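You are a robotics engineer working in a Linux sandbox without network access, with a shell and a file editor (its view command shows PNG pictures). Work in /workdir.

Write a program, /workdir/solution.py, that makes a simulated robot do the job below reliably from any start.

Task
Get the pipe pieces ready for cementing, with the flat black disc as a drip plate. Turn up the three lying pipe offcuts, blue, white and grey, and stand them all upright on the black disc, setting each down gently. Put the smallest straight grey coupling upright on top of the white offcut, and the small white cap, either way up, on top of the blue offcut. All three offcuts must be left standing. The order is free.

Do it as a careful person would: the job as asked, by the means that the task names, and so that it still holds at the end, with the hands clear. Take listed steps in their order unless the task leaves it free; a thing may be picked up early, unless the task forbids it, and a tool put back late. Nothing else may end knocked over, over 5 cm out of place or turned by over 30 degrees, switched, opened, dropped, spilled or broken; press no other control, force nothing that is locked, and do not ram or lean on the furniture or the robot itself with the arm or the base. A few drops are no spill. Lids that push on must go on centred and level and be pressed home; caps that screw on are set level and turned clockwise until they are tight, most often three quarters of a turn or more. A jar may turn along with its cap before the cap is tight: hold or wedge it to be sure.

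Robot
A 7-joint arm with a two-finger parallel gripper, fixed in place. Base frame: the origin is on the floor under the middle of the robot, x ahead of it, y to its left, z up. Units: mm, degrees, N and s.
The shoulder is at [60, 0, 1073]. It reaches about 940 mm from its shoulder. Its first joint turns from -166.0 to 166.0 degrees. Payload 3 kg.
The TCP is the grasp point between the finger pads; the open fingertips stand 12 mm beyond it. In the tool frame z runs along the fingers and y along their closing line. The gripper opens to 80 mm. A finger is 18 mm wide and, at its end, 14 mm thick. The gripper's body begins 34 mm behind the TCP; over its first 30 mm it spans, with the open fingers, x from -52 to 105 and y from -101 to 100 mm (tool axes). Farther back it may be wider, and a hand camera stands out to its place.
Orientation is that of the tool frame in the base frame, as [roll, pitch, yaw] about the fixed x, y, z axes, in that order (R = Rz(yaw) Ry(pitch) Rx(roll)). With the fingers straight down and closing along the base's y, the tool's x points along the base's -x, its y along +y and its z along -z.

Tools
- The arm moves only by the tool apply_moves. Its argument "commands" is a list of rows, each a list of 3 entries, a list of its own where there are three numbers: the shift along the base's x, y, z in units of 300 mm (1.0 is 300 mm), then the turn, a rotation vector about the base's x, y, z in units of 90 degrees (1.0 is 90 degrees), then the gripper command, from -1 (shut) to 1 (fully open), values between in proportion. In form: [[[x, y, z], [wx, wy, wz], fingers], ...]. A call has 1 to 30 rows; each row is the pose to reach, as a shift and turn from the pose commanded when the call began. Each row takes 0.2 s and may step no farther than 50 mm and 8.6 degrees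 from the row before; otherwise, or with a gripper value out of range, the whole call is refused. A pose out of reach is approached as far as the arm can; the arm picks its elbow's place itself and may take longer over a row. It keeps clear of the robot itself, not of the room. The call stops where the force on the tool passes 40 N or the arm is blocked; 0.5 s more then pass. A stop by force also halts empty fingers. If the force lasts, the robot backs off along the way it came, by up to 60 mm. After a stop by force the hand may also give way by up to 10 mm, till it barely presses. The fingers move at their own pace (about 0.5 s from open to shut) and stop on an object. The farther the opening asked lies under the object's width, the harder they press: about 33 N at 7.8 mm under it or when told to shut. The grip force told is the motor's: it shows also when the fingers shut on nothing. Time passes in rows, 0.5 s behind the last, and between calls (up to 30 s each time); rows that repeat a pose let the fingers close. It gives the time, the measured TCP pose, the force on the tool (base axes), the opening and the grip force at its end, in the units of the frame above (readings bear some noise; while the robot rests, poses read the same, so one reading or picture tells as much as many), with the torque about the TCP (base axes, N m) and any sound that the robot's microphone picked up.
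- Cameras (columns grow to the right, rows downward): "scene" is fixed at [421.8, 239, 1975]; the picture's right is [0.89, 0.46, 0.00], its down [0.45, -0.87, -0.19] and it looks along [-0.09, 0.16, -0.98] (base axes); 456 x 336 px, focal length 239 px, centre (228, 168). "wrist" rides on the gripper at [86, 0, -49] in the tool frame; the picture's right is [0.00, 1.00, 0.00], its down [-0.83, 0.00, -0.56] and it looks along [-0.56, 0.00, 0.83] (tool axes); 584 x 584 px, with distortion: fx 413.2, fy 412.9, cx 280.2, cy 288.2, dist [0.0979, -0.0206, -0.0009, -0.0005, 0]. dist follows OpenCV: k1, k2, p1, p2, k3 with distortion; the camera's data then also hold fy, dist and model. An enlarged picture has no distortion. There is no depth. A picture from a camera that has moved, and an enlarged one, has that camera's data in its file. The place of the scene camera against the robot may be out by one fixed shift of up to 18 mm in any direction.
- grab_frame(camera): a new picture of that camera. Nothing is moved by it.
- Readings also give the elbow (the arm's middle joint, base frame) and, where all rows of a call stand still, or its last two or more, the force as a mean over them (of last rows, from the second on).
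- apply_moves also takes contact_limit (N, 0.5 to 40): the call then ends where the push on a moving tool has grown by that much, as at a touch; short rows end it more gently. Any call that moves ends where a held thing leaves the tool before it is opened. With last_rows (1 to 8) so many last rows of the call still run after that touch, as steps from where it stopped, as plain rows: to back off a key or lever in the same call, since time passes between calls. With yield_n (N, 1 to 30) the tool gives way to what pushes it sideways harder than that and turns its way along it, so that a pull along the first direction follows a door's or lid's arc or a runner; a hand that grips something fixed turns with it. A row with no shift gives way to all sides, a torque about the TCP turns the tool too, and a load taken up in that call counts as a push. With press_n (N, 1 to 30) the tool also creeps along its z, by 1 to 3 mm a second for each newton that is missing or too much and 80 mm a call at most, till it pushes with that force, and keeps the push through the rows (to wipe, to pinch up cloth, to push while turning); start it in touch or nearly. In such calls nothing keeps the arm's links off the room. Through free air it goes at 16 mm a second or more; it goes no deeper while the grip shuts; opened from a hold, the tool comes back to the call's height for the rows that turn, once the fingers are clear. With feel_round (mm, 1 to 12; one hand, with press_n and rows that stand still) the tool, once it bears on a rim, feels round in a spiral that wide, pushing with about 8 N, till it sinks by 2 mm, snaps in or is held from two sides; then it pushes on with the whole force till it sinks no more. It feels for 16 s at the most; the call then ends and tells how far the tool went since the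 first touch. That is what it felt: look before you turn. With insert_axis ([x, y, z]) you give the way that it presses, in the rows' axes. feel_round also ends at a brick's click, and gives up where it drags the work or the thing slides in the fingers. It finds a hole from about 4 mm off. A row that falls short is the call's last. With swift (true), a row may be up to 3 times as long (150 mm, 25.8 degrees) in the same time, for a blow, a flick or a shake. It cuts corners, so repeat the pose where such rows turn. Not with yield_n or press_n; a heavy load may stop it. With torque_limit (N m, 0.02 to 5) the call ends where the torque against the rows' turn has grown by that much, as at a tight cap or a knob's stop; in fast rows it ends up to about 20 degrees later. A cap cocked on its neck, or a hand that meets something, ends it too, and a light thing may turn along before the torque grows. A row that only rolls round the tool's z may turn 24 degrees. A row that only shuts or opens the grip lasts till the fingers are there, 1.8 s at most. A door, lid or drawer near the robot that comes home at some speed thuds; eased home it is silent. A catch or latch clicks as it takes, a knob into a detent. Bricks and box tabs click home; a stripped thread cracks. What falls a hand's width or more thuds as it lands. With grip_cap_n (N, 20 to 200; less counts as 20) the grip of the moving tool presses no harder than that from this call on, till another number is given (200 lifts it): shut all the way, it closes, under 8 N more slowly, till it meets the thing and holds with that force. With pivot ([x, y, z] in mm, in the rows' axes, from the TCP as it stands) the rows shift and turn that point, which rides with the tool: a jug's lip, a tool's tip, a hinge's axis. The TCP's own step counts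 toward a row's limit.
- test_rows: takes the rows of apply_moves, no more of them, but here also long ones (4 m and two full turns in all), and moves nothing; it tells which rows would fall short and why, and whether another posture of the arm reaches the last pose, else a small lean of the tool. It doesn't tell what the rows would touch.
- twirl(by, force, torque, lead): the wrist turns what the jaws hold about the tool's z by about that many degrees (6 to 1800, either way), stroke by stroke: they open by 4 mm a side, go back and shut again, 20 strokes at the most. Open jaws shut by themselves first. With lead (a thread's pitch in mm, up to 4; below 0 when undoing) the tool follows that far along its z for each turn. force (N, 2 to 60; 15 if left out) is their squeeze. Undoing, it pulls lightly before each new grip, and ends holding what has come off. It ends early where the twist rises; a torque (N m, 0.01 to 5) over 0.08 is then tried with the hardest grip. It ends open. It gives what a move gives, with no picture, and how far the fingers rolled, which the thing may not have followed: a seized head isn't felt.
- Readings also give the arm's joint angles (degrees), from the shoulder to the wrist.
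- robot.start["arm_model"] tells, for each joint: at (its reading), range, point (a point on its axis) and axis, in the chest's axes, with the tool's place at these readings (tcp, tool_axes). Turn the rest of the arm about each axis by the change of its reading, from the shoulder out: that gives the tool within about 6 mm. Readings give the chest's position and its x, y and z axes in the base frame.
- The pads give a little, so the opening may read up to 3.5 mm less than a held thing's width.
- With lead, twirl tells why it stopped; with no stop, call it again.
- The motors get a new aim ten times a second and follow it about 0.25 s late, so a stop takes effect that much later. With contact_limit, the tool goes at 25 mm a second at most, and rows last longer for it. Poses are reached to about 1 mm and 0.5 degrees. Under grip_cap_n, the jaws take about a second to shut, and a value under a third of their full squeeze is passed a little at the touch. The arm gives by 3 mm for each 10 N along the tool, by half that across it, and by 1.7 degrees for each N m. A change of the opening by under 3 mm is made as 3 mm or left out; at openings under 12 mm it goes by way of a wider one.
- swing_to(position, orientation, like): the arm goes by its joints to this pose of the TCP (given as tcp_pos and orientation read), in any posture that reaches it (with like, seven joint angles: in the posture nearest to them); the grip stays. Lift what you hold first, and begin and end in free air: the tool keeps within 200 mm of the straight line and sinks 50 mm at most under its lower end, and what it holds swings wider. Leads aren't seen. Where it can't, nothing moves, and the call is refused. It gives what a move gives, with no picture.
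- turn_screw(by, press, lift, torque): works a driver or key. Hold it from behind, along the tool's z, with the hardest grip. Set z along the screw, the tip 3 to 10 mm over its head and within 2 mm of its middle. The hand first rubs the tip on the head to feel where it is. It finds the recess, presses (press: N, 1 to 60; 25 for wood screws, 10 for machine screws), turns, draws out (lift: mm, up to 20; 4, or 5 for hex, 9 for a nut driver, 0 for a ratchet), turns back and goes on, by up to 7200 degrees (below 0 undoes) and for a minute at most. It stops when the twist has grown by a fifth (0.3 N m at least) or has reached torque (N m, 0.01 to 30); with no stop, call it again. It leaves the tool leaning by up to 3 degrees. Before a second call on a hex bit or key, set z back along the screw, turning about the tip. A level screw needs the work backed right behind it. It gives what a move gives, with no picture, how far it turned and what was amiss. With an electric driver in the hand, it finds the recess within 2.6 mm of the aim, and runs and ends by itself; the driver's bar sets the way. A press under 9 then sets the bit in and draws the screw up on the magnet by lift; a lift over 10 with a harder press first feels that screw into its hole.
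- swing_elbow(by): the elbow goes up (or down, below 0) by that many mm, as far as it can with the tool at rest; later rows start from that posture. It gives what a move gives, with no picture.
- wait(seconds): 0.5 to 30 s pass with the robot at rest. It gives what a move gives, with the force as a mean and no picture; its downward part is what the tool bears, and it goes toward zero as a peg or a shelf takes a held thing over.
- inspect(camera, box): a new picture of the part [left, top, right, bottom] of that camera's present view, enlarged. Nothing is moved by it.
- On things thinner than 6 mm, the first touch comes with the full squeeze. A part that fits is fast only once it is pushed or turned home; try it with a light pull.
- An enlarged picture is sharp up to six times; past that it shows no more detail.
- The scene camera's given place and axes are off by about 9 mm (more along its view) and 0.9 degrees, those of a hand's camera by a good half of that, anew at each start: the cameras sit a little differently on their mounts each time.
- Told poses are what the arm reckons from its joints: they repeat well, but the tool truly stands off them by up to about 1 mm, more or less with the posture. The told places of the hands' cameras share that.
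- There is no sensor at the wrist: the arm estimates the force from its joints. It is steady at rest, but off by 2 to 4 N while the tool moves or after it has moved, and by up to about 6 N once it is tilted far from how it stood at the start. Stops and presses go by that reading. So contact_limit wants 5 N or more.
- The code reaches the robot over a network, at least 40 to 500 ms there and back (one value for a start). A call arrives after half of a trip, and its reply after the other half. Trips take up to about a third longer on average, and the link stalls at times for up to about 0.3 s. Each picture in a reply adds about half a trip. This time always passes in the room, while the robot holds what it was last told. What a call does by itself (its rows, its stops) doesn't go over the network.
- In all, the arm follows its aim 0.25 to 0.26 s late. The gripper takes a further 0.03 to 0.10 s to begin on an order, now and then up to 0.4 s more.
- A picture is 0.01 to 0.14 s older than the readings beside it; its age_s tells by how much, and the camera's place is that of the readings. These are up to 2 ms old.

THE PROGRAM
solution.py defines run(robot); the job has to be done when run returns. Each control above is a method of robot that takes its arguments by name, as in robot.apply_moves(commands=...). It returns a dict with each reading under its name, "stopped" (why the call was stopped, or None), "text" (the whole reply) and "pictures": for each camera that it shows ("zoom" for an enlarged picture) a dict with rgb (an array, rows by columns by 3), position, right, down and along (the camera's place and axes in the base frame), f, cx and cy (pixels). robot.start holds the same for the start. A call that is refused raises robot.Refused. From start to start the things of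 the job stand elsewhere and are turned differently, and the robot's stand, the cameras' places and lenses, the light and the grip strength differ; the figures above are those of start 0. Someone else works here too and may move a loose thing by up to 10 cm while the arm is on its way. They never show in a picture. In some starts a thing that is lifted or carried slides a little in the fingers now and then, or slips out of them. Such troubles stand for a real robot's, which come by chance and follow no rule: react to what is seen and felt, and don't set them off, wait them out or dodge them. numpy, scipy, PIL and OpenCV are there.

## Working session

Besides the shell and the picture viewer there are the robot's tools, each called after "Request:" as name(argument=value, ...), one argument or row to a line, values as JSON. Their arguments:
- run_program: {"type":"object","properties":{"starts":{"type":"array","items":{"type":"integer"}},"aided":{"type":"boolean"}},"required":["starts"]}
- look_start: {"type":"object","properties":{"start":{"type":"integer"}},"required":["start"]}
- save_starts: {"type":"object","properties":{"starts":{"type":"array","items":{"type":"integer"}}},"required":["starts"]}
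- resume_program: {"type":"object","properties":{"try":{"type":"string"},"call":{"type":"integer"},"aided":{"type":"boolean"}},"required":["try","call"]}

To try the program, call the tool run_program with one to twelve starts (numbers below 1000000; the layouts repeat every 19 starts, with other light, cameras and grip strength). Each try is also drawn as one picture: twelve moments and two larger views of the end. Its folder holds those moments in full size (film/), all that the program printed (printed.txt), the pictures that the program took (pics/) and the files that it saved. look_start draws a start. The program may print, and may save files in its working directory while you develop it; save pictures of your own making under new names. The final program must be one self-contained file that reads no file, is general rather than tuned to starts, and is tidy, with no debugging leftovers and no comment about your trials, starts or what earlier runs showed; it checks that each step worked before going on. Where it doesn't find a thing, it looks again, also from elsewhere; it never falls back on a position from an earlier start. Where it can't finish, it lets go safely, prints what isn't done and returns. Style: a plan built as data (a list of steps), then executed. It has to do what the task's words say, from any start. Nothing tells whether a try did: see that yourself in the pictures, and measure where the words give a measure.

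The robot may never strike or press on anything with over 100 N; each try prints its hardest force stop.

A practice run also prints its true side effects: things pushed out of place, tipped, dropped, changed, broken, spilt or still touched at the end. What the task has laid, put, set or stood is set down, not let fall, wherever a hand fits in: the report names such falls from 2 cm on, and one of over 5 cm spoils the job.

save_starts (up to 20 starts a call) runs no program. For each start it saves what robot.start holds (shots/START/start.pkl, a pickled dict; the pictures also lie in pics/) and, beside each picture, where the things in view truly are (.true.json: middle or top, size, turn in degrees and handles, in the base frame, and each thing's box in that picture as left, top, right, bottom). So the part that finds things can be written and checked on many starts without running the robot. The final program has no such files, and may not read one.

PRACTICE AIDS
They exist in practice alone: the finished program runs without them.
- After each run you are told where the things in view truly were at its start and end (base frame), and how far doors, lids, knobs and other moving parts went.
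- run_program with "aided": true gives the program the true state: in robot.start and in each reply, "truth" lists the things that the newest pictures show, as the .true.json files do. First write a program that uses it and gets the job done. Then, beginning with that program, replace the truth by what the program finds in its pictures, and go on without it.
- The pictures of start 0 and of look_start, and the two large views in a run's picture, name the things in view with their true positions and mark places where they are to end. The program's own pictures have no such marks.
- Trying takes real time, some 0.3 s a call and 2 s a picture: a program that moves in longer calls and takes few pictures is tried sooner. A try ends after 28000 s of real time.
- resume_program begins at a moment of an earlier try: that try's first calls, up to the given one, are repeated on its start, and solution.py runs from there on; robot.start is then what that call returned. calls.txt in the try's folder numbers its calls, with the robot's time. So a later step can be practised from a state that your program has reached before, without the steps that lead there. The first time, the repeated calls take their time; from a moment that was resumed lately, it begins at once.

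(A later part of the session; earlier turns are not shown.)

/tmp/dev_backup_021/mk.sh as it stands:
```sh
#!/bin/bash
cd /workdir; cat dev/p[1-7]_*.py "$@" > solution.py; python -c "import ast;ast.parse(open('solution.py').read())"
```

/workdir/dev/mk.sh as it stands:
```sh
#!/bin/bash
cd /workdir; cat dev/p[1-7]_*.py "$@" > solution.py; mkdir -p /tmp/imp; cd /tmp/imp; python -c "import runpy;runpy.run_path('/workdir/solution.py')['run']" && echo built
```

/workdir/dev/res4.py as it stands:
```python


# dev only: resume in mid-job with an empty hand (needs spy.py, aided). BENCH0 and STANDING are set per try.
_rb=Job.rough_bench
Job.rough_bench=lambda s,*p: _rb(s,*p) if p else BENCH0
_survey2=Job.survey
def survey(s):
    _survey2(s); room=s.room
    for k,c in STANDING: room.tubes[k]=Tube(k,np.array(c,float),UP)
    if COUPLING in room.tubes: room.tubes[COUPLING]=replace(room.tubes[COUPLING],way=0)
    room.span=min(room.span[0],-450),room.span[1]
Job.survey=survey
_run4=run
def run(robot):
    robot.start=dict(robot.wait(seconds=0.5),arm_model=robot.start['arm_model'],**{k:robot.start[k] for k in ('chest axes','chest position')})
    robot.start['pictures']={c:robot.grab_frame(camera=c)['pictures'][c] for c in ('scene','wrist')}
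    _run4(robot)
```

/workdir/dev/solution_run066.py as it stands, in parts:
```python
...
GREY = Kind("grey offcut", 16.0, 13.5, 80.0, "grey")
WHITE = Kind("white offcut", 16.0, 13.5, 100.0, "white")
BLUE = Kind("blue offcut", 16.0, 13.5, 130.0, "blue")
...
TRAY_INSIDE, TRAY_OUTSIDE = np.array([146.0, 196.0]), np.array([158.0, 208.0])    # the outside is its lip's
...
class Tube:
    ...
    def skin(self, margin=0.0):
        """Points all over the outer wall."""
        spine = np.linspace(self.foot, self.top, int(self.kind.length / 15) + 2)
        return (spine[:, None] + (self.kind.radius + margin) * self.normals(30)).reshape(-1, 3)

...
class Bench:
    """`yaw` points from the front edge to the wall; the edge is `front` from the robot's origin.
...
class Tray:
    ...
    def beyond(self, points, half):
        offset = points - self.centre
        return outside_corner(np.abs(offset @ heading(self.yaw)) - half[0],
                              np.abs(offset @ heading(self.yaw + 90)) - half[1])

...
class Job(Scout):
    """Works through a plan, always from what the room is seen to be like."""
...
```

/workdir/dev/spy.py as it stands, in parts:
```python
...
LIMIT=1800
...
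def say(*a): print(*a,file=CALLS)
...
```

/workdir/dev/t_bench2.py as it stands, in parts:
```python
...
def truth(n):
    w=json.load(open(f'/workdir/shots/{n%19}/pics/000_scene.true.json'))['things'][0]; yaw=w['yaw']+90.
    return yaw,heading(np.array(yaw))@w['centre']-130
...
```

View /tmp/sheet.png

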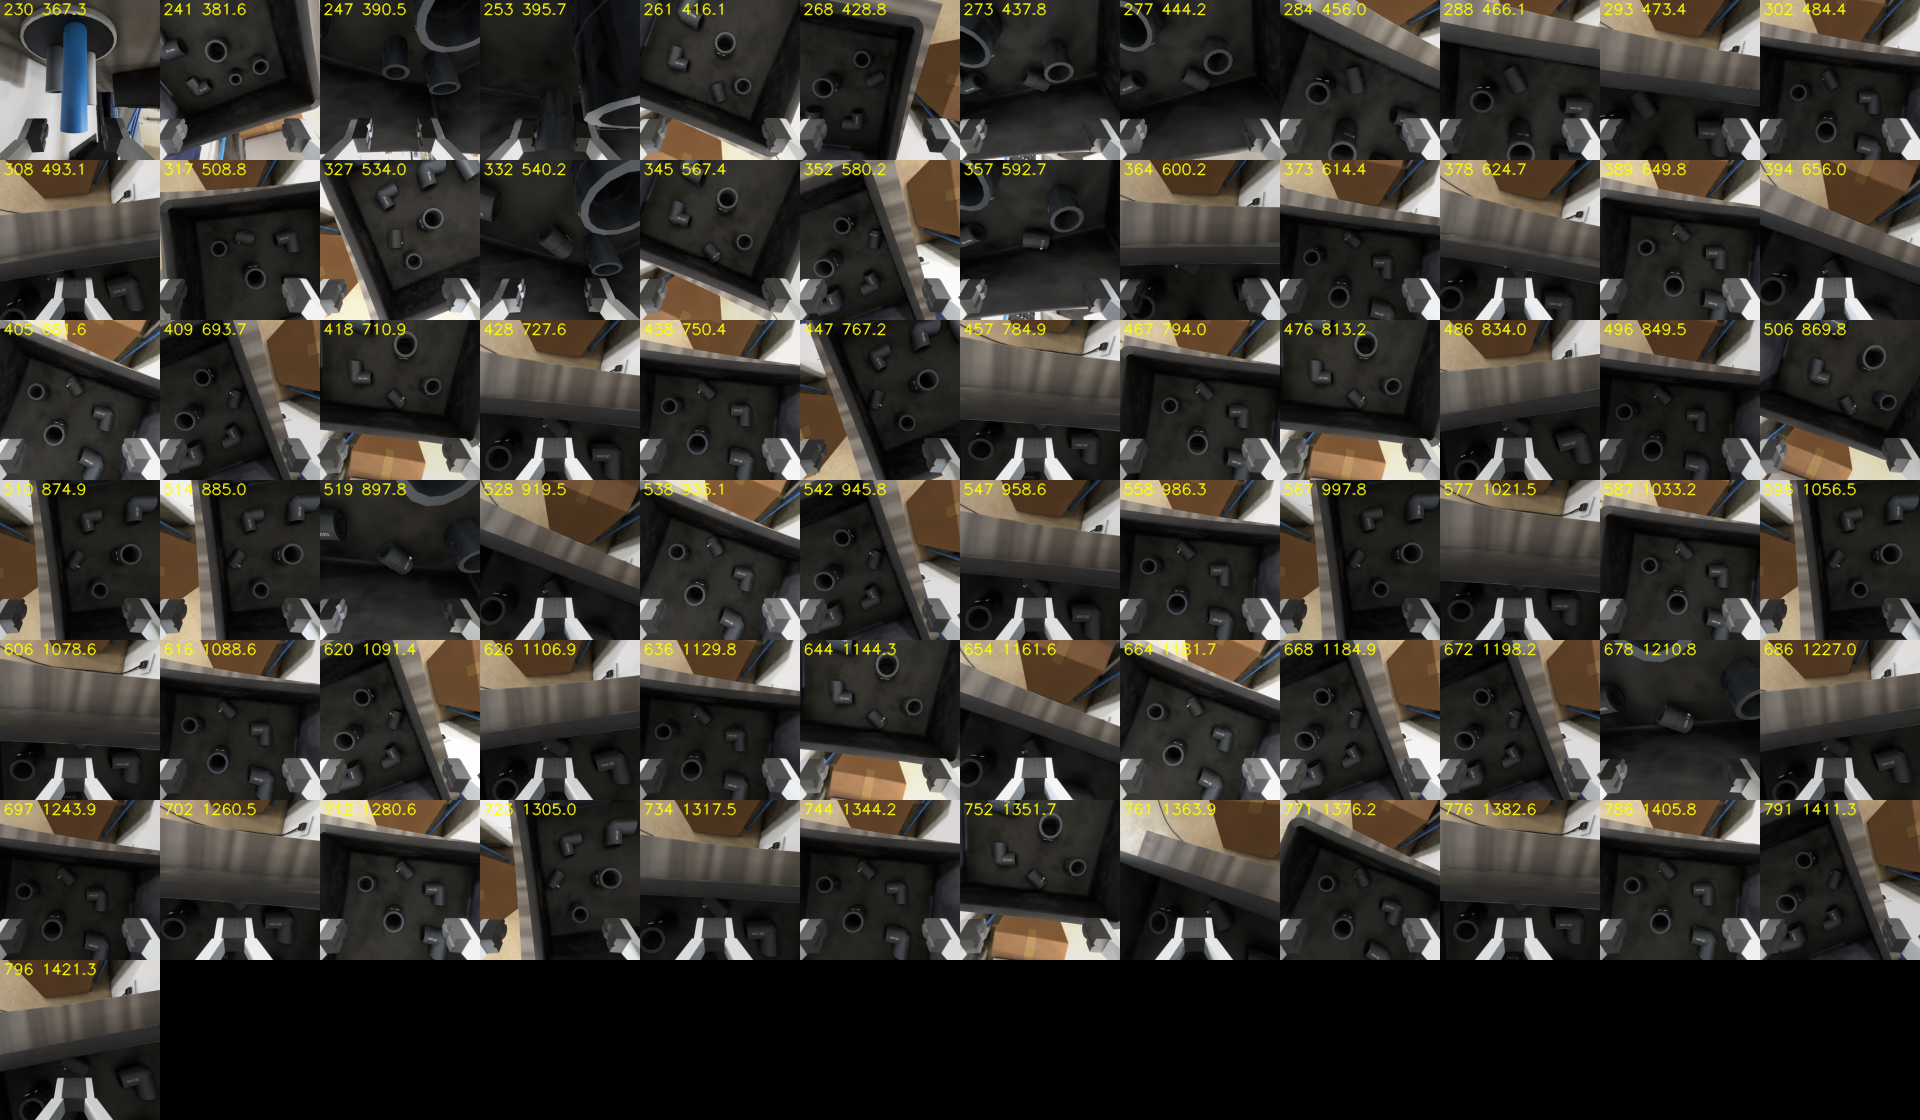

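```bash
cd /workdir; cat > /tmp/h555.py <<'E'
BENCH0=Bench(45.,386.,doubt=60.); LIMIT=1020
STANDING=((GREY,(699,501,907)),(WHITE,(636,501,917)),(BLUE,(684,439,932)))
Job.read_way_up=lambda s,k:None
_rk=Job.rake
def rake(s,kind):
    t=SPY.truth[kind.name]; say('  BEFORE',t['centre'],t['yaw'],t['tilt'],'seen',s.room.tubes[kind].centre.round(1),s.room.tubes[kind].axis.round(2),'wall',s.room.tray.beyond(s.room.tubes[kind].skin(),TRAY_INSIDE).max().round(1))
    _rk(s,kind)
Job.rake=rake
E
sed -n 335,350p runs/068_start555/calls.txt | tr '\n' ';'; dev/mk.sh dev/spy.py dev/res4.py /tmp/h555.py
```

```text
335 548.2 s test_rows;336 549.8 s apply_moves;337 550.9 s wait;338 551.0 s grab_frame;339 556.5 s apply_moves;340 559.4 s apply_moves;341 562.4 s apply_moves;342 563.6 s apply_moves;343 565.3 s apply_moves;344 565.8 s test_rows;345 567.4 s apply_moves;346 568.8 s apply_moves;347 569.8 s wait;348 569.9 s grab_frame;349 577.4 s apply_moves;350 577.5 s test_rows;built
```

Request:
resume_program(
  try="068_start555",
  call=345,
  aided=true,
)

```text
start 555: the program ran to its end; ended at 1021 s after 233 calls; force stops 0; side effects: coupling tipped; picture: runs/069_start555/film.png
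truly, at the start (base frame, mm): pipe offcut middle [403.0, 318.0, 875.0], turned -45.0 degrees; reactor disc middle [677.0, 484.0, 863.0], turned -59.0 degrees; pipe coupling middle [127.0, 694.0, 884.0], turned -136.0 degrees; pipe offcut middle [530.0, 205.0, 875.0], turned -45.0 degrees; pipe offcut middle [633.0, 67.0, 875.0], turned -45.0 degrees; end cap middle [598.0, 112.0, 868.0], turned 135.0 degrees
truly, at the end (base frame, mm): pipe offcut middle [636.0, 501.0, 917.0], turned -148.0 degrees; reactor disc middle [677.0, 484.0, 863.0], turned -59.0 degrees; pipe coupling middle [108.0, 724.0, 878.0], turned 100.0 degrees; pipe offcut middle [699.0, 501.0, 907.0], turned -7.0 degrees; pipe offcut middle [684.0, 439.0, 932.0], turned 20.0 degrees; end cap middle [598.0, 112.0, 868.0], turned 135.0 degrees; pipe coupling middle [94.0, 646.0, 887.0], turned -121.0 degrees; pipe coupling middle [185.0, 651.0, 892.0], turned -131.0 degrees; pipe elbow middle [198.0, 755.0, 877.0], turned -126.0 degrees; parts tray middle [248.0, 629.0, 915.0], turned -132.0 degrees; pipe elbow middle [283.0, 690.0, 880.0], turned -138.0 degrees; pipe elbow middle [347.0, 623.0, 883.0], turned -122.0 degrees; cable gland middle [343.0, 894.0, 1189.0], turned -108.0 degrees; small parts bin middle [343.0, 894.0, 1200.0], turned -135.0 degrees; flare nut middle [421.0, 817.0, 1184.0], turned -155.0 degrees; small parts bin middle [421.0, 817.0, 1200.0], turned -135.0 degrees
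Trying again: the smallest coupling is still out of the fingers' reach.
Stopped early: RuntimeError('practice time limit').
Not done: the smallest coupling is not seen standing on the white offcut.
Not done: the white cap is not seen standing on the blue offcut.
robot time 1021.4 pictures 33
```

```bash
cd /workdir; grep -E 'BEFORE|RAKE|TROUBLE|TRUTH|GRIP \(' runs/069_start555/moves.txt | cut -c1-150; awk '/BEFORE/{n++} n==1' runs/069_start555/moves.txt | cut -c1-150 | sed 's/\[(.*//' | head -20
```

```text
  BEFORE [109.0, 724.0, 878.0] 100.0 91 seen [108.7 723.9 877.3] [-0.99 -0.14  0.  ] wall -5.9
  RAKE [105. 727. 906. -37. -20.   0.] [29.  4.  0.] (True, 0.0)
  BEFORE [109.0, 724.0, 878.0] 100.0 91 seen [108.7 723.8 877.3] [-0.99 -0.15  0.  ] wall -6.0
  RAKE [105. 726. 906. -37. -20.   0.] [  4. -29.   0.] (True, 0.0)
  BEFORE [108.0, 724.0, 878.0] 100.0 91 seen [108.8 723.7 877.3] [-0.99 -0.14  0.  ] wall -6.1
  RAKE [108. 725. 906. -52. -30.   0.] [23. 18.  0.] (True, 0.0)
  BEFORE [108.0, 724.0, 878.0] 100.0 91 seen [108.6 723.7 877.3] [-0.99 -0.14  0.  ] wall -5.9
  RAKE [105. 726. 906. -37. -20.   0.] [29.  4.  0.] (True, 0.0)
  BEFORE [108.0, 724.0, 878.0] 100.0 91 seen [108.8 723.7 877.3] [-0.99 -0.14  0.  ] wall -6.1
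  RAKE [105. 726. 906. -37. -20.   0.] [  4. -29.   0.] (True, 0.0)
  BEFORE [108.0, 724.0, 878.0] 100.0 91 seen [108.5 723.9 877.3] [-0.98 -0.19  0.  ] wall -6.1
  RAKE [107. 725. 906. -34. -30.   0.] [28.  5.  0.] (True, 0.0)
  BEFORE [109.0, 724.0, 878.0] 100.0 91 seen [108.7 723.9 877.3] [-0.99 -0.14  0.  ] wall -5.9
> 674.7 rake smallest coupling
> 674.7 rake smallest coupling/choose_rake
  RAKE [105. 727. 906. -37. -20.   0.] [29.  4.  0.] (True, 0.0)
     682.3 2 [67.8, 736.4, 1053.1] [-179.6, -34.0, -19.0] [-0.3, -2.8, -0.4] 0.0 [88, 58, 29, 37, -53, 107, -61]  
     685.9 5 [61.8, 645.9, 1085.4] [-179.5, -34.0, -19.1] [-0.2, -2.0, -0.5] 0.0 [73, 31, 36, 79, -45, 97, -50]  
     688.7 11 [65.4, 671.0, 1123.5] [-179.9, -21.1, -73.0] [-0.9, -1.7, -1.3] 0.0 [79, 48, 30, 39, -26, 117, -10]  
     691.5 11 [70.6, 695.5, 1161.5] [-180.0, -8.2, -127.3] [-1.4, -2.2, -2.5] 0.0 [72, 38, 28, 52, -11, 99, 42]  
     695.2 16 [95.5, 700.8, 1008.6] [179.8, -20.2, 143.7] [0.1, -1.7, 0.6] 0.0 [68, 26, 19, 97, 12, 48, 113]  
     696.6 4 [105.3, 726.8, 970.6] [-179.6, -19.8, 142.6] [-1.9, -1.9, 0.5] 0.0 [69, 34, 17, 91, 10, 48, 114]  
  PIC 13 rake smallest coupling
  SIGHT smallest coupling loose unseen s=0.00 e=0.00 sh=0.00 col=None shift=[ 0.5 -0.9  0. ] err [ 0.3 -1.  -0.7] tilt 90/91
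     703.5 25 [105.1, 726.6, 910.5] [179.8, -20.2, 143.3] [-0.6, -0.6, 0.0] 0.0 [69, 38, 17, 92, 10, 41, 111]  
     706.0 19 [105.4, 726.6, 908.9] [179.8, -20.2, 143.3] [-0.2, -1.2, 1.2] 0.0 [69, 39, 17, 92, 10, 41, 111] stopped in row 9: the force on the tool 
     708.9 12 [133.5, 730.6, 907.7] [179.8, -20.2, 143.3] [-2.3, -2.1, -1.0] 0.0 [68, 40, 17, 90, 10, 42, 109]  
     710.1 3 [133.5, 730.7, 911.4] [179.8, -20.2, 143.3] [-1.1, -1.1, -1.1] 0.0 [68, 40, 17, 90, 10, 43, 109]  
     711.9 6 [133.8, 730.8, 976.6] [179.8, -20.2, 143.3] [-1.1, -1.5, -2.0] 0.0 [67, 34, 17, 88, 11, 49, 111]  
> 711.9 find smallest coupling
     713.9 5 [172.0, 702.9, 1053.2] [-179.9, -33.8, 144.0] [-0.7, -0.4, -2.0] 0.0 [54, 26, 24, 94, 27, 52, 97]  
     715.3 2 [172.2, 703.0, 1053.1] [-179.9, -33.8, 144.0] [-0.4, -0.4, -1.9] 79.8 [54, 26, 24, 94, 27, 52, 97]  
```

```bash
cd /workdir && dev/mk.sh && cmp solution.py dev/solution_run066.py && echo same && wc -l solution.py dev/p[1-7]_*.py && ls dev runs | head -150
```

```text
built
same
  1962 solution.py
   355 dev/p1_base.py
   365 dev/p2_plan.py
   100 dev/p3_picture.py
   326 dev/p4_vision.py
   125 dev/p5_hand.py
   236 dev/p6_scout.py
   455 dev/p7_job.py
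  3924 total
dev:
aided.py
crops.py
ed.py
ends.py
fake.py
fdraw.py
first.sh
force.py
force2.py
force3.py
fsum.py
lib.py
m1.py
mk.sh
mk_loads.py
old
old2
old3
old4
old5
old6
old7
old8
old9
p1_base.py
p2_plan.py
p3_picture.py
p4_vision.py
p5_hand.py
p6_scout.py
p7_job.py
probe_near.py
reach.sh
rep.py
res.py
res2.py
res3.py
res4.py
rest.sh
see.py
sheet.py
sheet2.py
sheet3.py
solution_good_10of10.py
solution_run045.py
solution_run046.py
solution_run053.py
solution_run060.py
solution_run066.py
spy.py
t_back.py
t_bench.py
t_bench2.py
t_bench3.py
t_cal.py
t_capload.py
t_capreg.py
t_col.py
t_corner.py
t_cover.py
t_dim.py
t_drift.py
t_drops.py
t_elbow.py
t_false.py
t_ik.py
t_j5.py
t_j5b.py
t_label.py
t_load.py
t_load2.py
t_loads.py
t_marks.py
t_moved.py
t_moves.py
t_ov.py
t_reach.py
t_rest.py
t_search.py
t_shift.py
t_slide.py
t_slide_set.py
t_strip.py
t_survey.py
t_track.py
t_tray.py
t_views.py
tops.py

runs:
002_start12
003_start2
007_start12
008_start12
009_start12
010_start0
010_start1
010_start2
010_start3
011_start1
011_start3
012_start0
012_start12
012_start2
012_start3
012_start4
012_start5
013_start1
013_start6
013_start7
014_start1
014_start7
014_start8
015_start1
015_start7
016_start1
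017_start1
018_start1
018_start7
019_start10
019_start11
019_start2
019_start5
019_start8
019_start9
020_start13
020_start14
020_start15
020_start16
020_start17
020_start18
020_start202
020_start207
020_start209
020_start212
021_start300
021_start301
021_start302
021_start303
021_start304
021_start305
021_start306
021_start307
021_start308
021_start309
022_start305
023_start305
024_start305
025_start305
```

```bash
cd /workdir && grep -n "^def \|^class \|    def " solution.py
```

```text
24:class Kind:
35:    def short(self):
55:class Step:
82:class Trouble(Exception):
87:class Missing(Trouble):
92:class Knock(Trouble):
96:class Cornered(Trouble):
100:class Unreachable(Trouble):
106:def unit(v):
110:def heading(angle):
115:def bearing(v):
119:def nearest_turn(angle, to, period=360.0):
123:def apart(a, b):
128:def posed(place, azimuth, tilt, roll=0.0):
132:def tool_axes(poses):
141:def shifted(pose, by):
145:def outside_corner(a, b):
151:class Tube:
163:    def upright(self):
167:    def unread(self):
172:    def top(self):
176:    def foot(self):
179:    def in_tool(self, origin, axes):
182:    def in_base(self, origin, axes):
185:    def normals(self, step):
190:    def skin(self, margin=0.0):
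195:    def overlaps(self, other):
198:    def distance(self, points):
205:def standing(kind, foot):
210:class Bench:
221:    def point(self, depth, along, height=0.0):
226:    def depth(self, points):
229:    def along(self, points):
232:    def distance(self, points):
240:class Tray:
246:    def beyond(self, points, half):
251:    def holds(self, points):
254:    def walls_between(self, a, b):
263:    def distance(self, points):
271:class Room:
274:    def __init__(self, bench):
283:    def ground(self, points):
293:    def rested(self, tube):
303:    def on_bench(self, point):
308:    def distances(self, points):
313:    def crowding(self, centre):
319:    def stands_on(self, kind, base):
327:    def borne_by(self, base):
330:    def landed(self, tube):
341:    def without(self, *kinds):
350:    def note(self, tube):
358:def loft(layers, spacing=12.0):
360:    def steps(a, b, size):
372:def balls(points, radius):
396:def hand_shape(opening, held=None):
405:class Arm:
408:    def __init__(self, start):
418:    def forward(self, joints):
428:    def step(self, joints, poses, rest=0.0):
439:    def solve(self, poses):
453:    def track(self, joints, poses):
460:    def links(self, joints):
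476:def stretch(a, b, mm, degrees):
481:def sampled(path, mm=12.0, degrees=5.0):
486:def ranked(cost):
491:class Planner:
494:    def __init__(self, arm, room):
498:    def gaps(self, poses, shape):
506:    def gap(self, poses, shape):
509:    def strain(self, poses):
517:    def rate(self, outer, inner, shape):
531:    def hover(self, poses, distance=HOVER):
537:    def azimuths(self, point, step=15.0):
541:    def passable(self, path, shape):
555:    def suits_arm(self, joints, path):
562:    def routes(self, start, joints, goals, shape):
573:    def route_ideas(self, start, goal):
595:    def viewpoints(self, target, distance, slant, azimuth, shape, sides=(0.0,)):
620:class Grip:
631:def fingertips(tilt):
636:def grips(kind, leans):
644:def release_opening(kind):
648:def pick_poses(tube, grip, azimuths):
669:def rake_poses(tube, pull, middle_azimuth, opening, on_top):
694:def as_held(tube, grip, origin, axes):
704:def place_poses(held, centres, azimuths, upright=True):
714:def standoff(poses):
723:def sample(image, pixels):
731:def smooth(image, sigma):
735:class Picture:
738:    def __init__(self, data, hand=None):
746:    def correct(self, mount):
751:    def project(self, points):
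761:    def cover(self, mask, points):
767:    def open_view(self):
778:    def view_past(self, tubes):
785:    def shows(self, pixels):
789:    def tones(self):
796:def slope_image(picture, blur):
802:def find_bench(pictures, near=None):
827:class Fit:
838:    def shows(self, share):
843:    def good(self):
848:    def clear(self):
853:def outline(kind, centres, axes, eye, closed=False):
882:def edge_support(picture, points, ways, blur, view):
894:def evidence(support, weight, seen, counted=1.0):
900:def best_fit(judge, count):
912:def fit_outline(picture, guess, moves, view, doubt, closed):
916:    def moved(amounts):
920:    def pieces(amounts, blur):
934:def end_is_closed(picture, tube, view):
942:def fit_tube(picture, guess, moves, view, doubt=0.0):
951:def refit(picture, tube, reach, view):
957:def has_its_colour(picture, tube, view, bench_warmth):
976:def fit_load(picture, held):
982:    def fit_near(shift, slide, aside, turn, doubt):
987:    def merit(fit):
998:def print_side(picture, tube, view):
1011:def solve_mount(sightings, height):
1013:    def errors(x):
1028:def edge_map(views, area, step):
1040:def circle_line(radius):
1045:def polygon_line(corners):
1052:def box_line(half):
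1056:def match_lines(views, room, height, lines, turns, step, count):
1080:def search(picture, kind, room, view):
1094:def candidates(pictures, kinds, room, hiding=()):
1106:def assign(fits):
1115:def find_elbows(pictures, room):
1131:def find_tray(pictures, room):
1137:        def judge(tries, blur):
1149:class Hand:
1152:    def __init__(self, robot):
1162:    def read(self, reply, aim):
1172:    def shape(self):
1176:    def load(self):
1180:    def rows(self, poses):
1189:    def call(self, control, aim, **arguments):
1201:    def send(self, rows, aim, **limits):
1204:    def raise_elbow(self):
1209:    def change_posture(self, joints):
1217:    def can_follow(self, path):
1221:    def follow(self, path, pace=1.0):
1240:    def settle_at(self, pose):
1249:    def feel_toward(self, pose, limit, step):
1255:    def set_fingers(self, opening):
1260:    def as_picture(self, data):
1263:    def picture(self):
1281:class Scout:
1284:    def __init__(self, robot):
1290:    def rough_bench(self, *pictures):
1293:    def go_to(self, goals):
1302:    def planned_joints(self):
1306:    def flipped(self):
1310:    def free_air(self, like):
1317:    def travel(self, goals):
1331:    def look_at(self, target, distance, slant=0.0, azimuth=None):
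1344:    def look_closely(self, tube, azimuth=None):
1349:    def another_azimuth(self, target):
1353:    def look_along_front(self):
1362:    def survey(self):
1382:    def map_furniture(self, pictures, doubt):
1391:    def calibrate(self, tube):
1404:    def certain_tubes(self):
1409:    def view_of(self, picture, tube):
1411:        def distance(other):
1420:    def sight(self, picture, tube, reach, strict=False):
1432:    def views_for(self, kind):
1451:    def find(self, kind):
1474:    def approach(self, kind, goals):
1490:    def read_way_up(self, kind):
1523:class Job(Scout):
1526:    def __init__(self, robot, plan):
1537:    def places_on_base(self, step):
1554:    def places_on_bench(self, tube, upright):
1565:    def free_around(self, points, *ignored):
1570:    def failures(self, poses):
1574:    def discouragement(self, poses):
1579:    def ways_to_place(self, held, places, upright, slack=0.0):
1594:    def turning_up_cost(self, held, centres, poses):
1604:    def ways_to_pick(self, tube, grip):
1611:    def choose_grip(self, kind, step=None):
1636:    def choose_askew_grip(self, tube):
1649:    def choose_blocker(self, kind, spared):
1664:    def lies_open(self, tube):
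1670:    def strokes(self, tube):
1686:    def choose_rake(self, tube):
1688:        def tries_in_vain(way):
1710:    def take(self, kind, step=None, spared=()):
1730:    def hover_over(self, kind, poses, opening):
1742:    def rake(self, kind):
1760:    def pick(self, kind, grip, poses):
1783:    def measure_load(self):
1790:    def set_down(self, places, upright, base=None):
1828:    def put_aside(self):
1838:    def let_go(self):
1863:    def is_done(self, step):
1867:    def is_ready(self, base):
1870:    def next_step(self):
1876:    def do(self, step):
1899:    def recover(self, trouble):
1916:    def attempt(self, subject, action, *arguments):
1927:    def work(self):
1951:def run(robot):
```

```bash
cd /workdir && sed -n 1,355p solution.py
```

```text
"""Stand three pipe offcuts on the black disc, then put a coupling and a cap on two of them.

Units are mm and degrees in the robot's base frame. A hand pose is (x, y, z, azimuth, tilt, roll).
At tilt 0 the fingers point down; a positive tilt swings them toward the azimuth, which brings the
hand camera underneath. The roll is the slope of the fingers' closing line, and mostly 0.
"""
import itertools
from collections import Counter
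from contextlib import contextmanager, suppress
from dataclasses import dataclass, replace
from functools import cached_property, lru_cache, partial

import cv2
import numpy as np
from scipy.ndimage import maximum_filter
from scipy.optimize import least_squares
from scipy.signal import fftconvolve
from scipy.spatial.transform import Rotation


# --------------------------------------------------------------------------- the things and the plan

@dataclass(frozen=True)
class Kind:
    """A sort of tube by its outer and inner radius; print may mark its upper end."""
    name: str
    radius: float
    bore: float
    length: float
    colour: str
    marked: bool = False
    chamfer: float = 0.0                                 # round the closed end, if it has one

    @property
    def short(self):
        return self.length < 3 * self.radius


GREY = Kind("grey offcut", 16.0, 13.5, 80.0, "grey")
WHITE = Kind("white offcut", 16.0, 13.5, 100.0, "white")
BLUE = Kind("blue offcut", 16.0, 13.5, 130.0, "blue")
CAP = Kind("white cap", 17.0, 13.5, 16.0, "white", chamfer=2.0)
COUPLING = Kind("smallest coupling", 14.0, 10.0, 39.0, "grey", marked=True)
MIDDLE_COUPLING = Kind("middle coupling", 16.5, 12.5, 46.0, "grey")
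LARGE_COUPLING = Kind("large coupling", 20.0, 16.0, 56.0, "grey")
DISC = Kind("black disc", 80.0, 75.5, 7.0, "white")      # known by its bright rim
KINDS = (DISC, BLUE, WHITE, GREY, CAP, LARGE_COUPLING, MIDDLE_COUPLING, COUPLING)
ELBOW_ARMS = (Kind("large elbow", 20.0, 16.0, 68.0, "grey"), Kind("middle elbow", 16.5, 12.5, 56.0, "grey"),
              Kind("small elbow", 14.0, 10.0, 48.0, "grey"))
PRINT_HEIGHT = 10.0                                      # of the coupling's size mark, over its middle
TOP_DOWN = (CAP, COUPLING, BLUE, WHITE, GREY, DISC)      # the job's things, the uppermost first


@dataclass(frozen=True)
class Step:
    """Stand `thing` upright on `base`; `spot` is (away from the robot, leftward) from its middle."""
    thing: Kind
    base: Kind
    spot: tuple = (0.0, 0.0)


# Far before near and short before tall, so that the hand never reaches across what stands.
PLAN = [
    Step(GREY, DISC, (30.0, 0.0)),
    Step(WHITE, DISC, (-24.0, 40.0)),
    Step(BLUE, DISC, (-24.0, -40.0)),
    Step(COUPLING, WHITE),
    Step(CAP, BLUE),
]

BENCH_HEIGHT, BENCH_DEPTH = 860.0, 550.0
SHELF_FRONT, LOW_SHELF, HIGH_SHELF = 420.0, 305.0, 333.0    # from the bench's front edge and top
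TRAY_INSIDE, TRAY_OUTSIDE = np.array([146.0, 196.0]), np.array([158.0, 208.0])    # the outside is its lip's
TRAY_FLOOR, TRAY_WALL, TRAY_LIP, TRAY_RIM = 4.0, 4.0, 96.0, 110.0
CAMERA_PLACE = np.array([86.0, 0.0, -49.0])              # in the tool frame
CAMERA_LOOK = np.array([-0.563, 0.0, 0.826])
FULL_OPENING = 80.0
FLAT = 0.95                                              # a lying tube's middle over its radius
UP, STILL = np.array([0.0, 0.0, 1.0]), np.zeros(3)


class Trouble(Exception):
    """A part of a step did not work; the step can be tried anew."""
    weight = 1


class Missing(Trouble):
    """A thing does not show anywhere on the bench."""
    weight = 4


class Knock(Trouble):
    """Something was met or has fallen, so things near the hand may have been disturbed."""


class Cornered(Trouble):
    """No grip fits a thing, and it could not be got into the open."""


class Unreachable(Trouble):
    """No clear way was found, and nothing has been moved."""


# --------------------------------------------------------------------------- geometry

def unit(v):
    return v / np.maximum(np.linalg.norm(v, axis=-1, keepdims=True), 1e-9)


def heading(angle):
    a = np.radians(angle)
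    return np.stack([np.cos(a), np.sin(a), np.zeros_like(a)], -1)


def bearing(v):
    return np.degrees(np.arctan2(v[..., 1], v[..., 0]))


def nearest_turn(angle, to, period=360.0):
    return angle + period * np.round((to - angle) / period)


def apart(a, b):
    """Level distance between two points."""
    return float(np.hypot(a[0] - b[0], a[1] - b[1]))


def posed(place, azimuth, tilt, roll=0.0):
    return np.stack(np.broadcast_arrays(*np.transpose(place), azimuth, tilt, roll), -1)


def tool_axes(poses):
    """Rotation matrices of hand poses."""
    ahead, tilt, roll = heading(poses[..., 3]), np.radians(poses[..., 4:5]), np.radians(poses[..., 5:6])
    up = np.cos(roll) * UP - np.sin(roll) * np.cross(UP, ahead)
    x = -np.cos(tilt) * ahead - np.sin(tilt) * up
    z = np.sin(tilt) * ahead - np.cos(tilt) * up
    return np.stack([x, np.cross(z, x), z], -1)


def shifted(pose, by):
    return pose + np.concatenate([by, np.zeros_like(by)], -1)


def outside_corner(a, b):
    """Signed distance from a corner, given the signed distances from its two faces."""
    return np.hypot(np.maximum(a, 0), np.maximum(b, 0)) + np.minimum(np.maximum(a, b), 0)


@dataclass(frozen=True)
class Tube:
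    """A thing's middle and axis, in the base frame or, while it is held, in the tool frame.

    `way` is 1 if the axis points to the end that belongs on top, -1 if it points away from it, and
    0 if that is not known or makes no odds.
    """
    kind: Kind
    centre: np.ndarray
    axis: np.ndarray
    way: int = 0

    @property
    def upright(self):
        return abs(self.axis[2]) > 0.9

    @property
    def unread(self):
        """Whether it has a right way up that is not known."""
        return self.kind.marked and self.way == 0

    @property
    def top(self):
        return self.centre + self.axis * self.kind.length / 2

    @property
    def foot(self):
        return self.centre - self.axis * self.kind.length / 2

    def in_tool(self, origin, axes):
        return replace(self, centre=(self.centre - origin) @ axes, axis=self.axis @ axes)

    def in_base(self, origin, axes):
        return replace(self, centre=origin + axes @ self.centre, axis=axes @ self.axis)

    def normals(self, step):
        """Directions across the axis, `step` degrees apart."""
        side = unit(np.cross(self.axis, np.eye(3)[np.abs(self.axis).argmin()]))
        return heading(np.arange(0.0, 360, step))[:, :2] @ [side, np.cross(side, self.axis)]

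    def skin(self, margin=0.0):
        """Points all over the outer wall."""
        spine = np.linspace(self.foot, self.top, int(self.kind.length / 15) + 2)
        return (spine[:, None] + (self.kind.radius + margin) * self.normals(30)).reshape(-1, 3)

    def overlaps(self, other):
        return DISC not in (self.kind, other.kind) and self.distance(other.skin(-6.0)).min() < 0

    def distance(self, points):
        offset = points - self.centre
        along = offset @ self.axis
        across = np.sqrt(np.maximum((offset ** 2).sum(-1) - along ** 2, 0))
        return outside_corner(across - self.kind.radius, np.abs(along) - self.kind.length / 2)


def standing(kind, foot):
    return Tube(kind, foot + UP * kind.length / 2, UP)


@dataclass(frozen=True)
class Bench:
    """`yaw` points from the front edge to the wall; the edge is `front` from the robot's origin.

    The shelf over the bench is the low one from `low_from` leftward, behind the tray.
    """
    yaw: float
    front: float
    top: float = BENCH_HEIGHT
    doubt: float = 0.0
    low_from: float = -np.inf

    def point(self, depth, along, height=0.0):
        depth, along = np.broadcast_arrays(depth, along)
        return ((self.front + depth)[..., None] * heading(self.yaw)
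                + along[..., None] * heading(self.yaw + 90) + (self.top + height) * UP)

    def depth(self, points):
        return points @ heading(self.yaw) - self.front

    def along(self, points):
        return points @ heading(self.yaw + 90)

    def distance(self, points):
        """Distance from the wall and the shelf over the bench."""
        depth, height = self.depth(points) + self.doubt, points[..., 2] - self.top
        underside = np.clip(LOW_SHELF + (self.low_from - self.along(points)) / 3, LOW_SHELF, HIGH_SHELF)
        return np.minimum(BENCH_DEPTH - depth, outside_corner(SHELF_FRONT - depth, underside - height))


@dataclass(frozen=True)
class Tray:
    """`centre` lies on the bench top; `yaw` runs along the short sides."""
    centre: np.ndarray
    yaw: float
    doubt: float = 0.0

    def beyond(self, points, half):
        offset = points - self.centre
        return outside_corner(np.abs(offset @ heading(self.yaw)) - half[0],
                              np.abs(offset @ heading(self.yaw + 90)) - half[1])

    def holds(self, points):
        return self.beyond(points, TRAY_INSIDE) < 0

    def walls_between(self, a, b):
        """Points on each wall that has these two places on different sides."""
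        for side in range(4):
            out, along = heading(self.yaw + 90 * side), heading(self.yaw + 90 * side + 90)
            inner, outer, half = TRAY_INSIDE[side % 2], TRAY_OUTSIDE[side % 2], TRAY_OUTSIDE[1 - side % 2]
            if ((a - self.centre) @ out > inner) != ((b - self.centre) @ out > inner):
                grid = itertools.product((inner, outer), np.linspace(-half, half, 15), np.linspace(0, TRAY_RIM, 4))
                yield self.centre + np.array(list(grid)) @ [out, along, UP]

    def distance(self, points):
        height, inside = points[..., 2] - self.centre[2], self.beyond(points, TRAY_INSIDE)
        walls = outside_corner(np.maximum(-inside, inside - TRAY_WALL), height - TRAY_RIM)
        lip = outside_corner(np.maximum(-inside, self.beyond(points, TRAY_OUTSIDE)),
                             np.maximum(TRAY_LIP - height, height - TRAY_RIM))
        return np.min([walls, lip, outside_corner(inside, height - TRAY_FLOOR)], axis=0) - self.doubt


class Room:
    """What has been seen so far."""

    def __init__(self, bench):
        self.bench = bench
        self.tray = None
        self.tubes = {}
        self.doubtful = set()           # things that may not be where `tubes` has them
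        self.elbows = []                # as two tubes each
        self.span = (0.0, 0.0)          # the stretch along the bench on which things were seen
        self.warmth = 0.0               # the bench top's colour in this light

    def ground(self, points):
        """Height of the surface that a thing at these places would rest on."""
        z = np.full(points.shape[:-1], self.bench.top)
        if self.tray is not None:
            z = z + TRAY_FLOOR * self.tray.holds(points)
        if DISC in self.tubes:
            off = np.linalg.norm((points - self.tubes[DISC].centre)[..., :2], axis=-1)
            z = z + DISC.length * (off < DISC.radius)
        return z

    def rested(self, tube):
        """The thing as it rests at its place; a lying one may be propped on the disc's rim."""
        if tube.upright:
            return tube
        level, along = heading(bearing(tube.axis)), np.linspace(-1, 1, 21) * (tube.kind.length / 2 - 4)
        slopes = np.array(sorted(np.arange(-20, 21) / 100, key=abs))
        heights = (self.ground(tube.centre + np.outer(along, level)) - np.outer(slopes, along)).max(1)
        return replace(tube, centre=np.r_[tube.centre[:2], heights.min() + FLAT * tube.kind.radius],
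                       axis=unit(level + slopes[heights.argmin()] * UP))

    def on_bench(self, point):
        """Whether a place is over the bench, which ends just to the left of the tray."""
        return (0 < self.bench.depth(point) < BENCH_DEPTH - 8
                and self.bench.along(point - self.tray.centre) < TRAY_OUTSIDE[1] + 25)

    def distances(self, points):
        """The points' distances from the bench top, then from each other solid thing."""
        solids = [solid for solid in (self.bench, self.tray, *self.tubes.values(), *self.elbows) if solid is not None]
        return np.array([points[..., 2] - self.bench.top] + [solid.distance(points) for solid in solids])

    def crowding(self, centre):
        """The share of the space round this place that is taken up or walled off; more under the shelf."""
        around = centre + np.arange(25, 130, 15)[:, None, None] * (heading(np.arange(0.0, 360, 6)) + 0.3 * UP)
        barred = (self.tray.holds(around) != self.tray.holds(centre)) | (self.distances(around).min(0) < 5)
        return barred.mean() + max(self.bench.depth(centre) - SHELF_FRONT + 150, 0) / 1000

    def stands_on(self, kind, base):
        if kind not in self.tubes or base not in self.tubes:
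            return False
        upper, lower = self.tubes[kind], self.tubes[base]
        leeway = base.bore - kind.radius if base == DISC else 6.0
        return (upper.upright and lower.upright and abs(upper.foot[2] - lower.top[2]) < 4
                and apart(upper.foot, lower.top) < leeway)

    def borne_by(self, base):
        return [kind for kind in TOP_DOWN if self.stands_on(kind, base)]

    def landed(self, tube):
        """Where a thing that has left the fingers most likely is."""
        ground = np.r_[tube.centre[:2], self.ground(tube.centre)]
        tops = [other.top for kind, other in self.tubes.items()
                if kind != DISC and other.upright and apart(other.top, tube.foot) < 10]
        for foot in tops + [ground]:
            if tube.upright and abs(tube.foot[2] - foot[2]) < 30:
                return replace(standing(tube.kind, foot), way=tube.way)
        return self.rested(Tube(tube.kind, ground, heading(bearing(tube.axis))))

    @contextmanager
    def without(self, *kinds):
        """The room as it will be once these things are lifted."""
        kept = self.tubes
        self.tubes = {kind: tube for kind, tube in kept.items() if kind not in kinds}
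        try:
            yield
        finally:
            self.tubes = kept

    def note(self, tube):
        """Take a sighting as certain; it also bears out the offcut that the thing stands on."""
        self.tubes[tube.kind] = tube
        self.doubtful -= {tube.kind} | {base for base in self.tubes if base != DISC and self.stands_on(tube.kind, base)}
```

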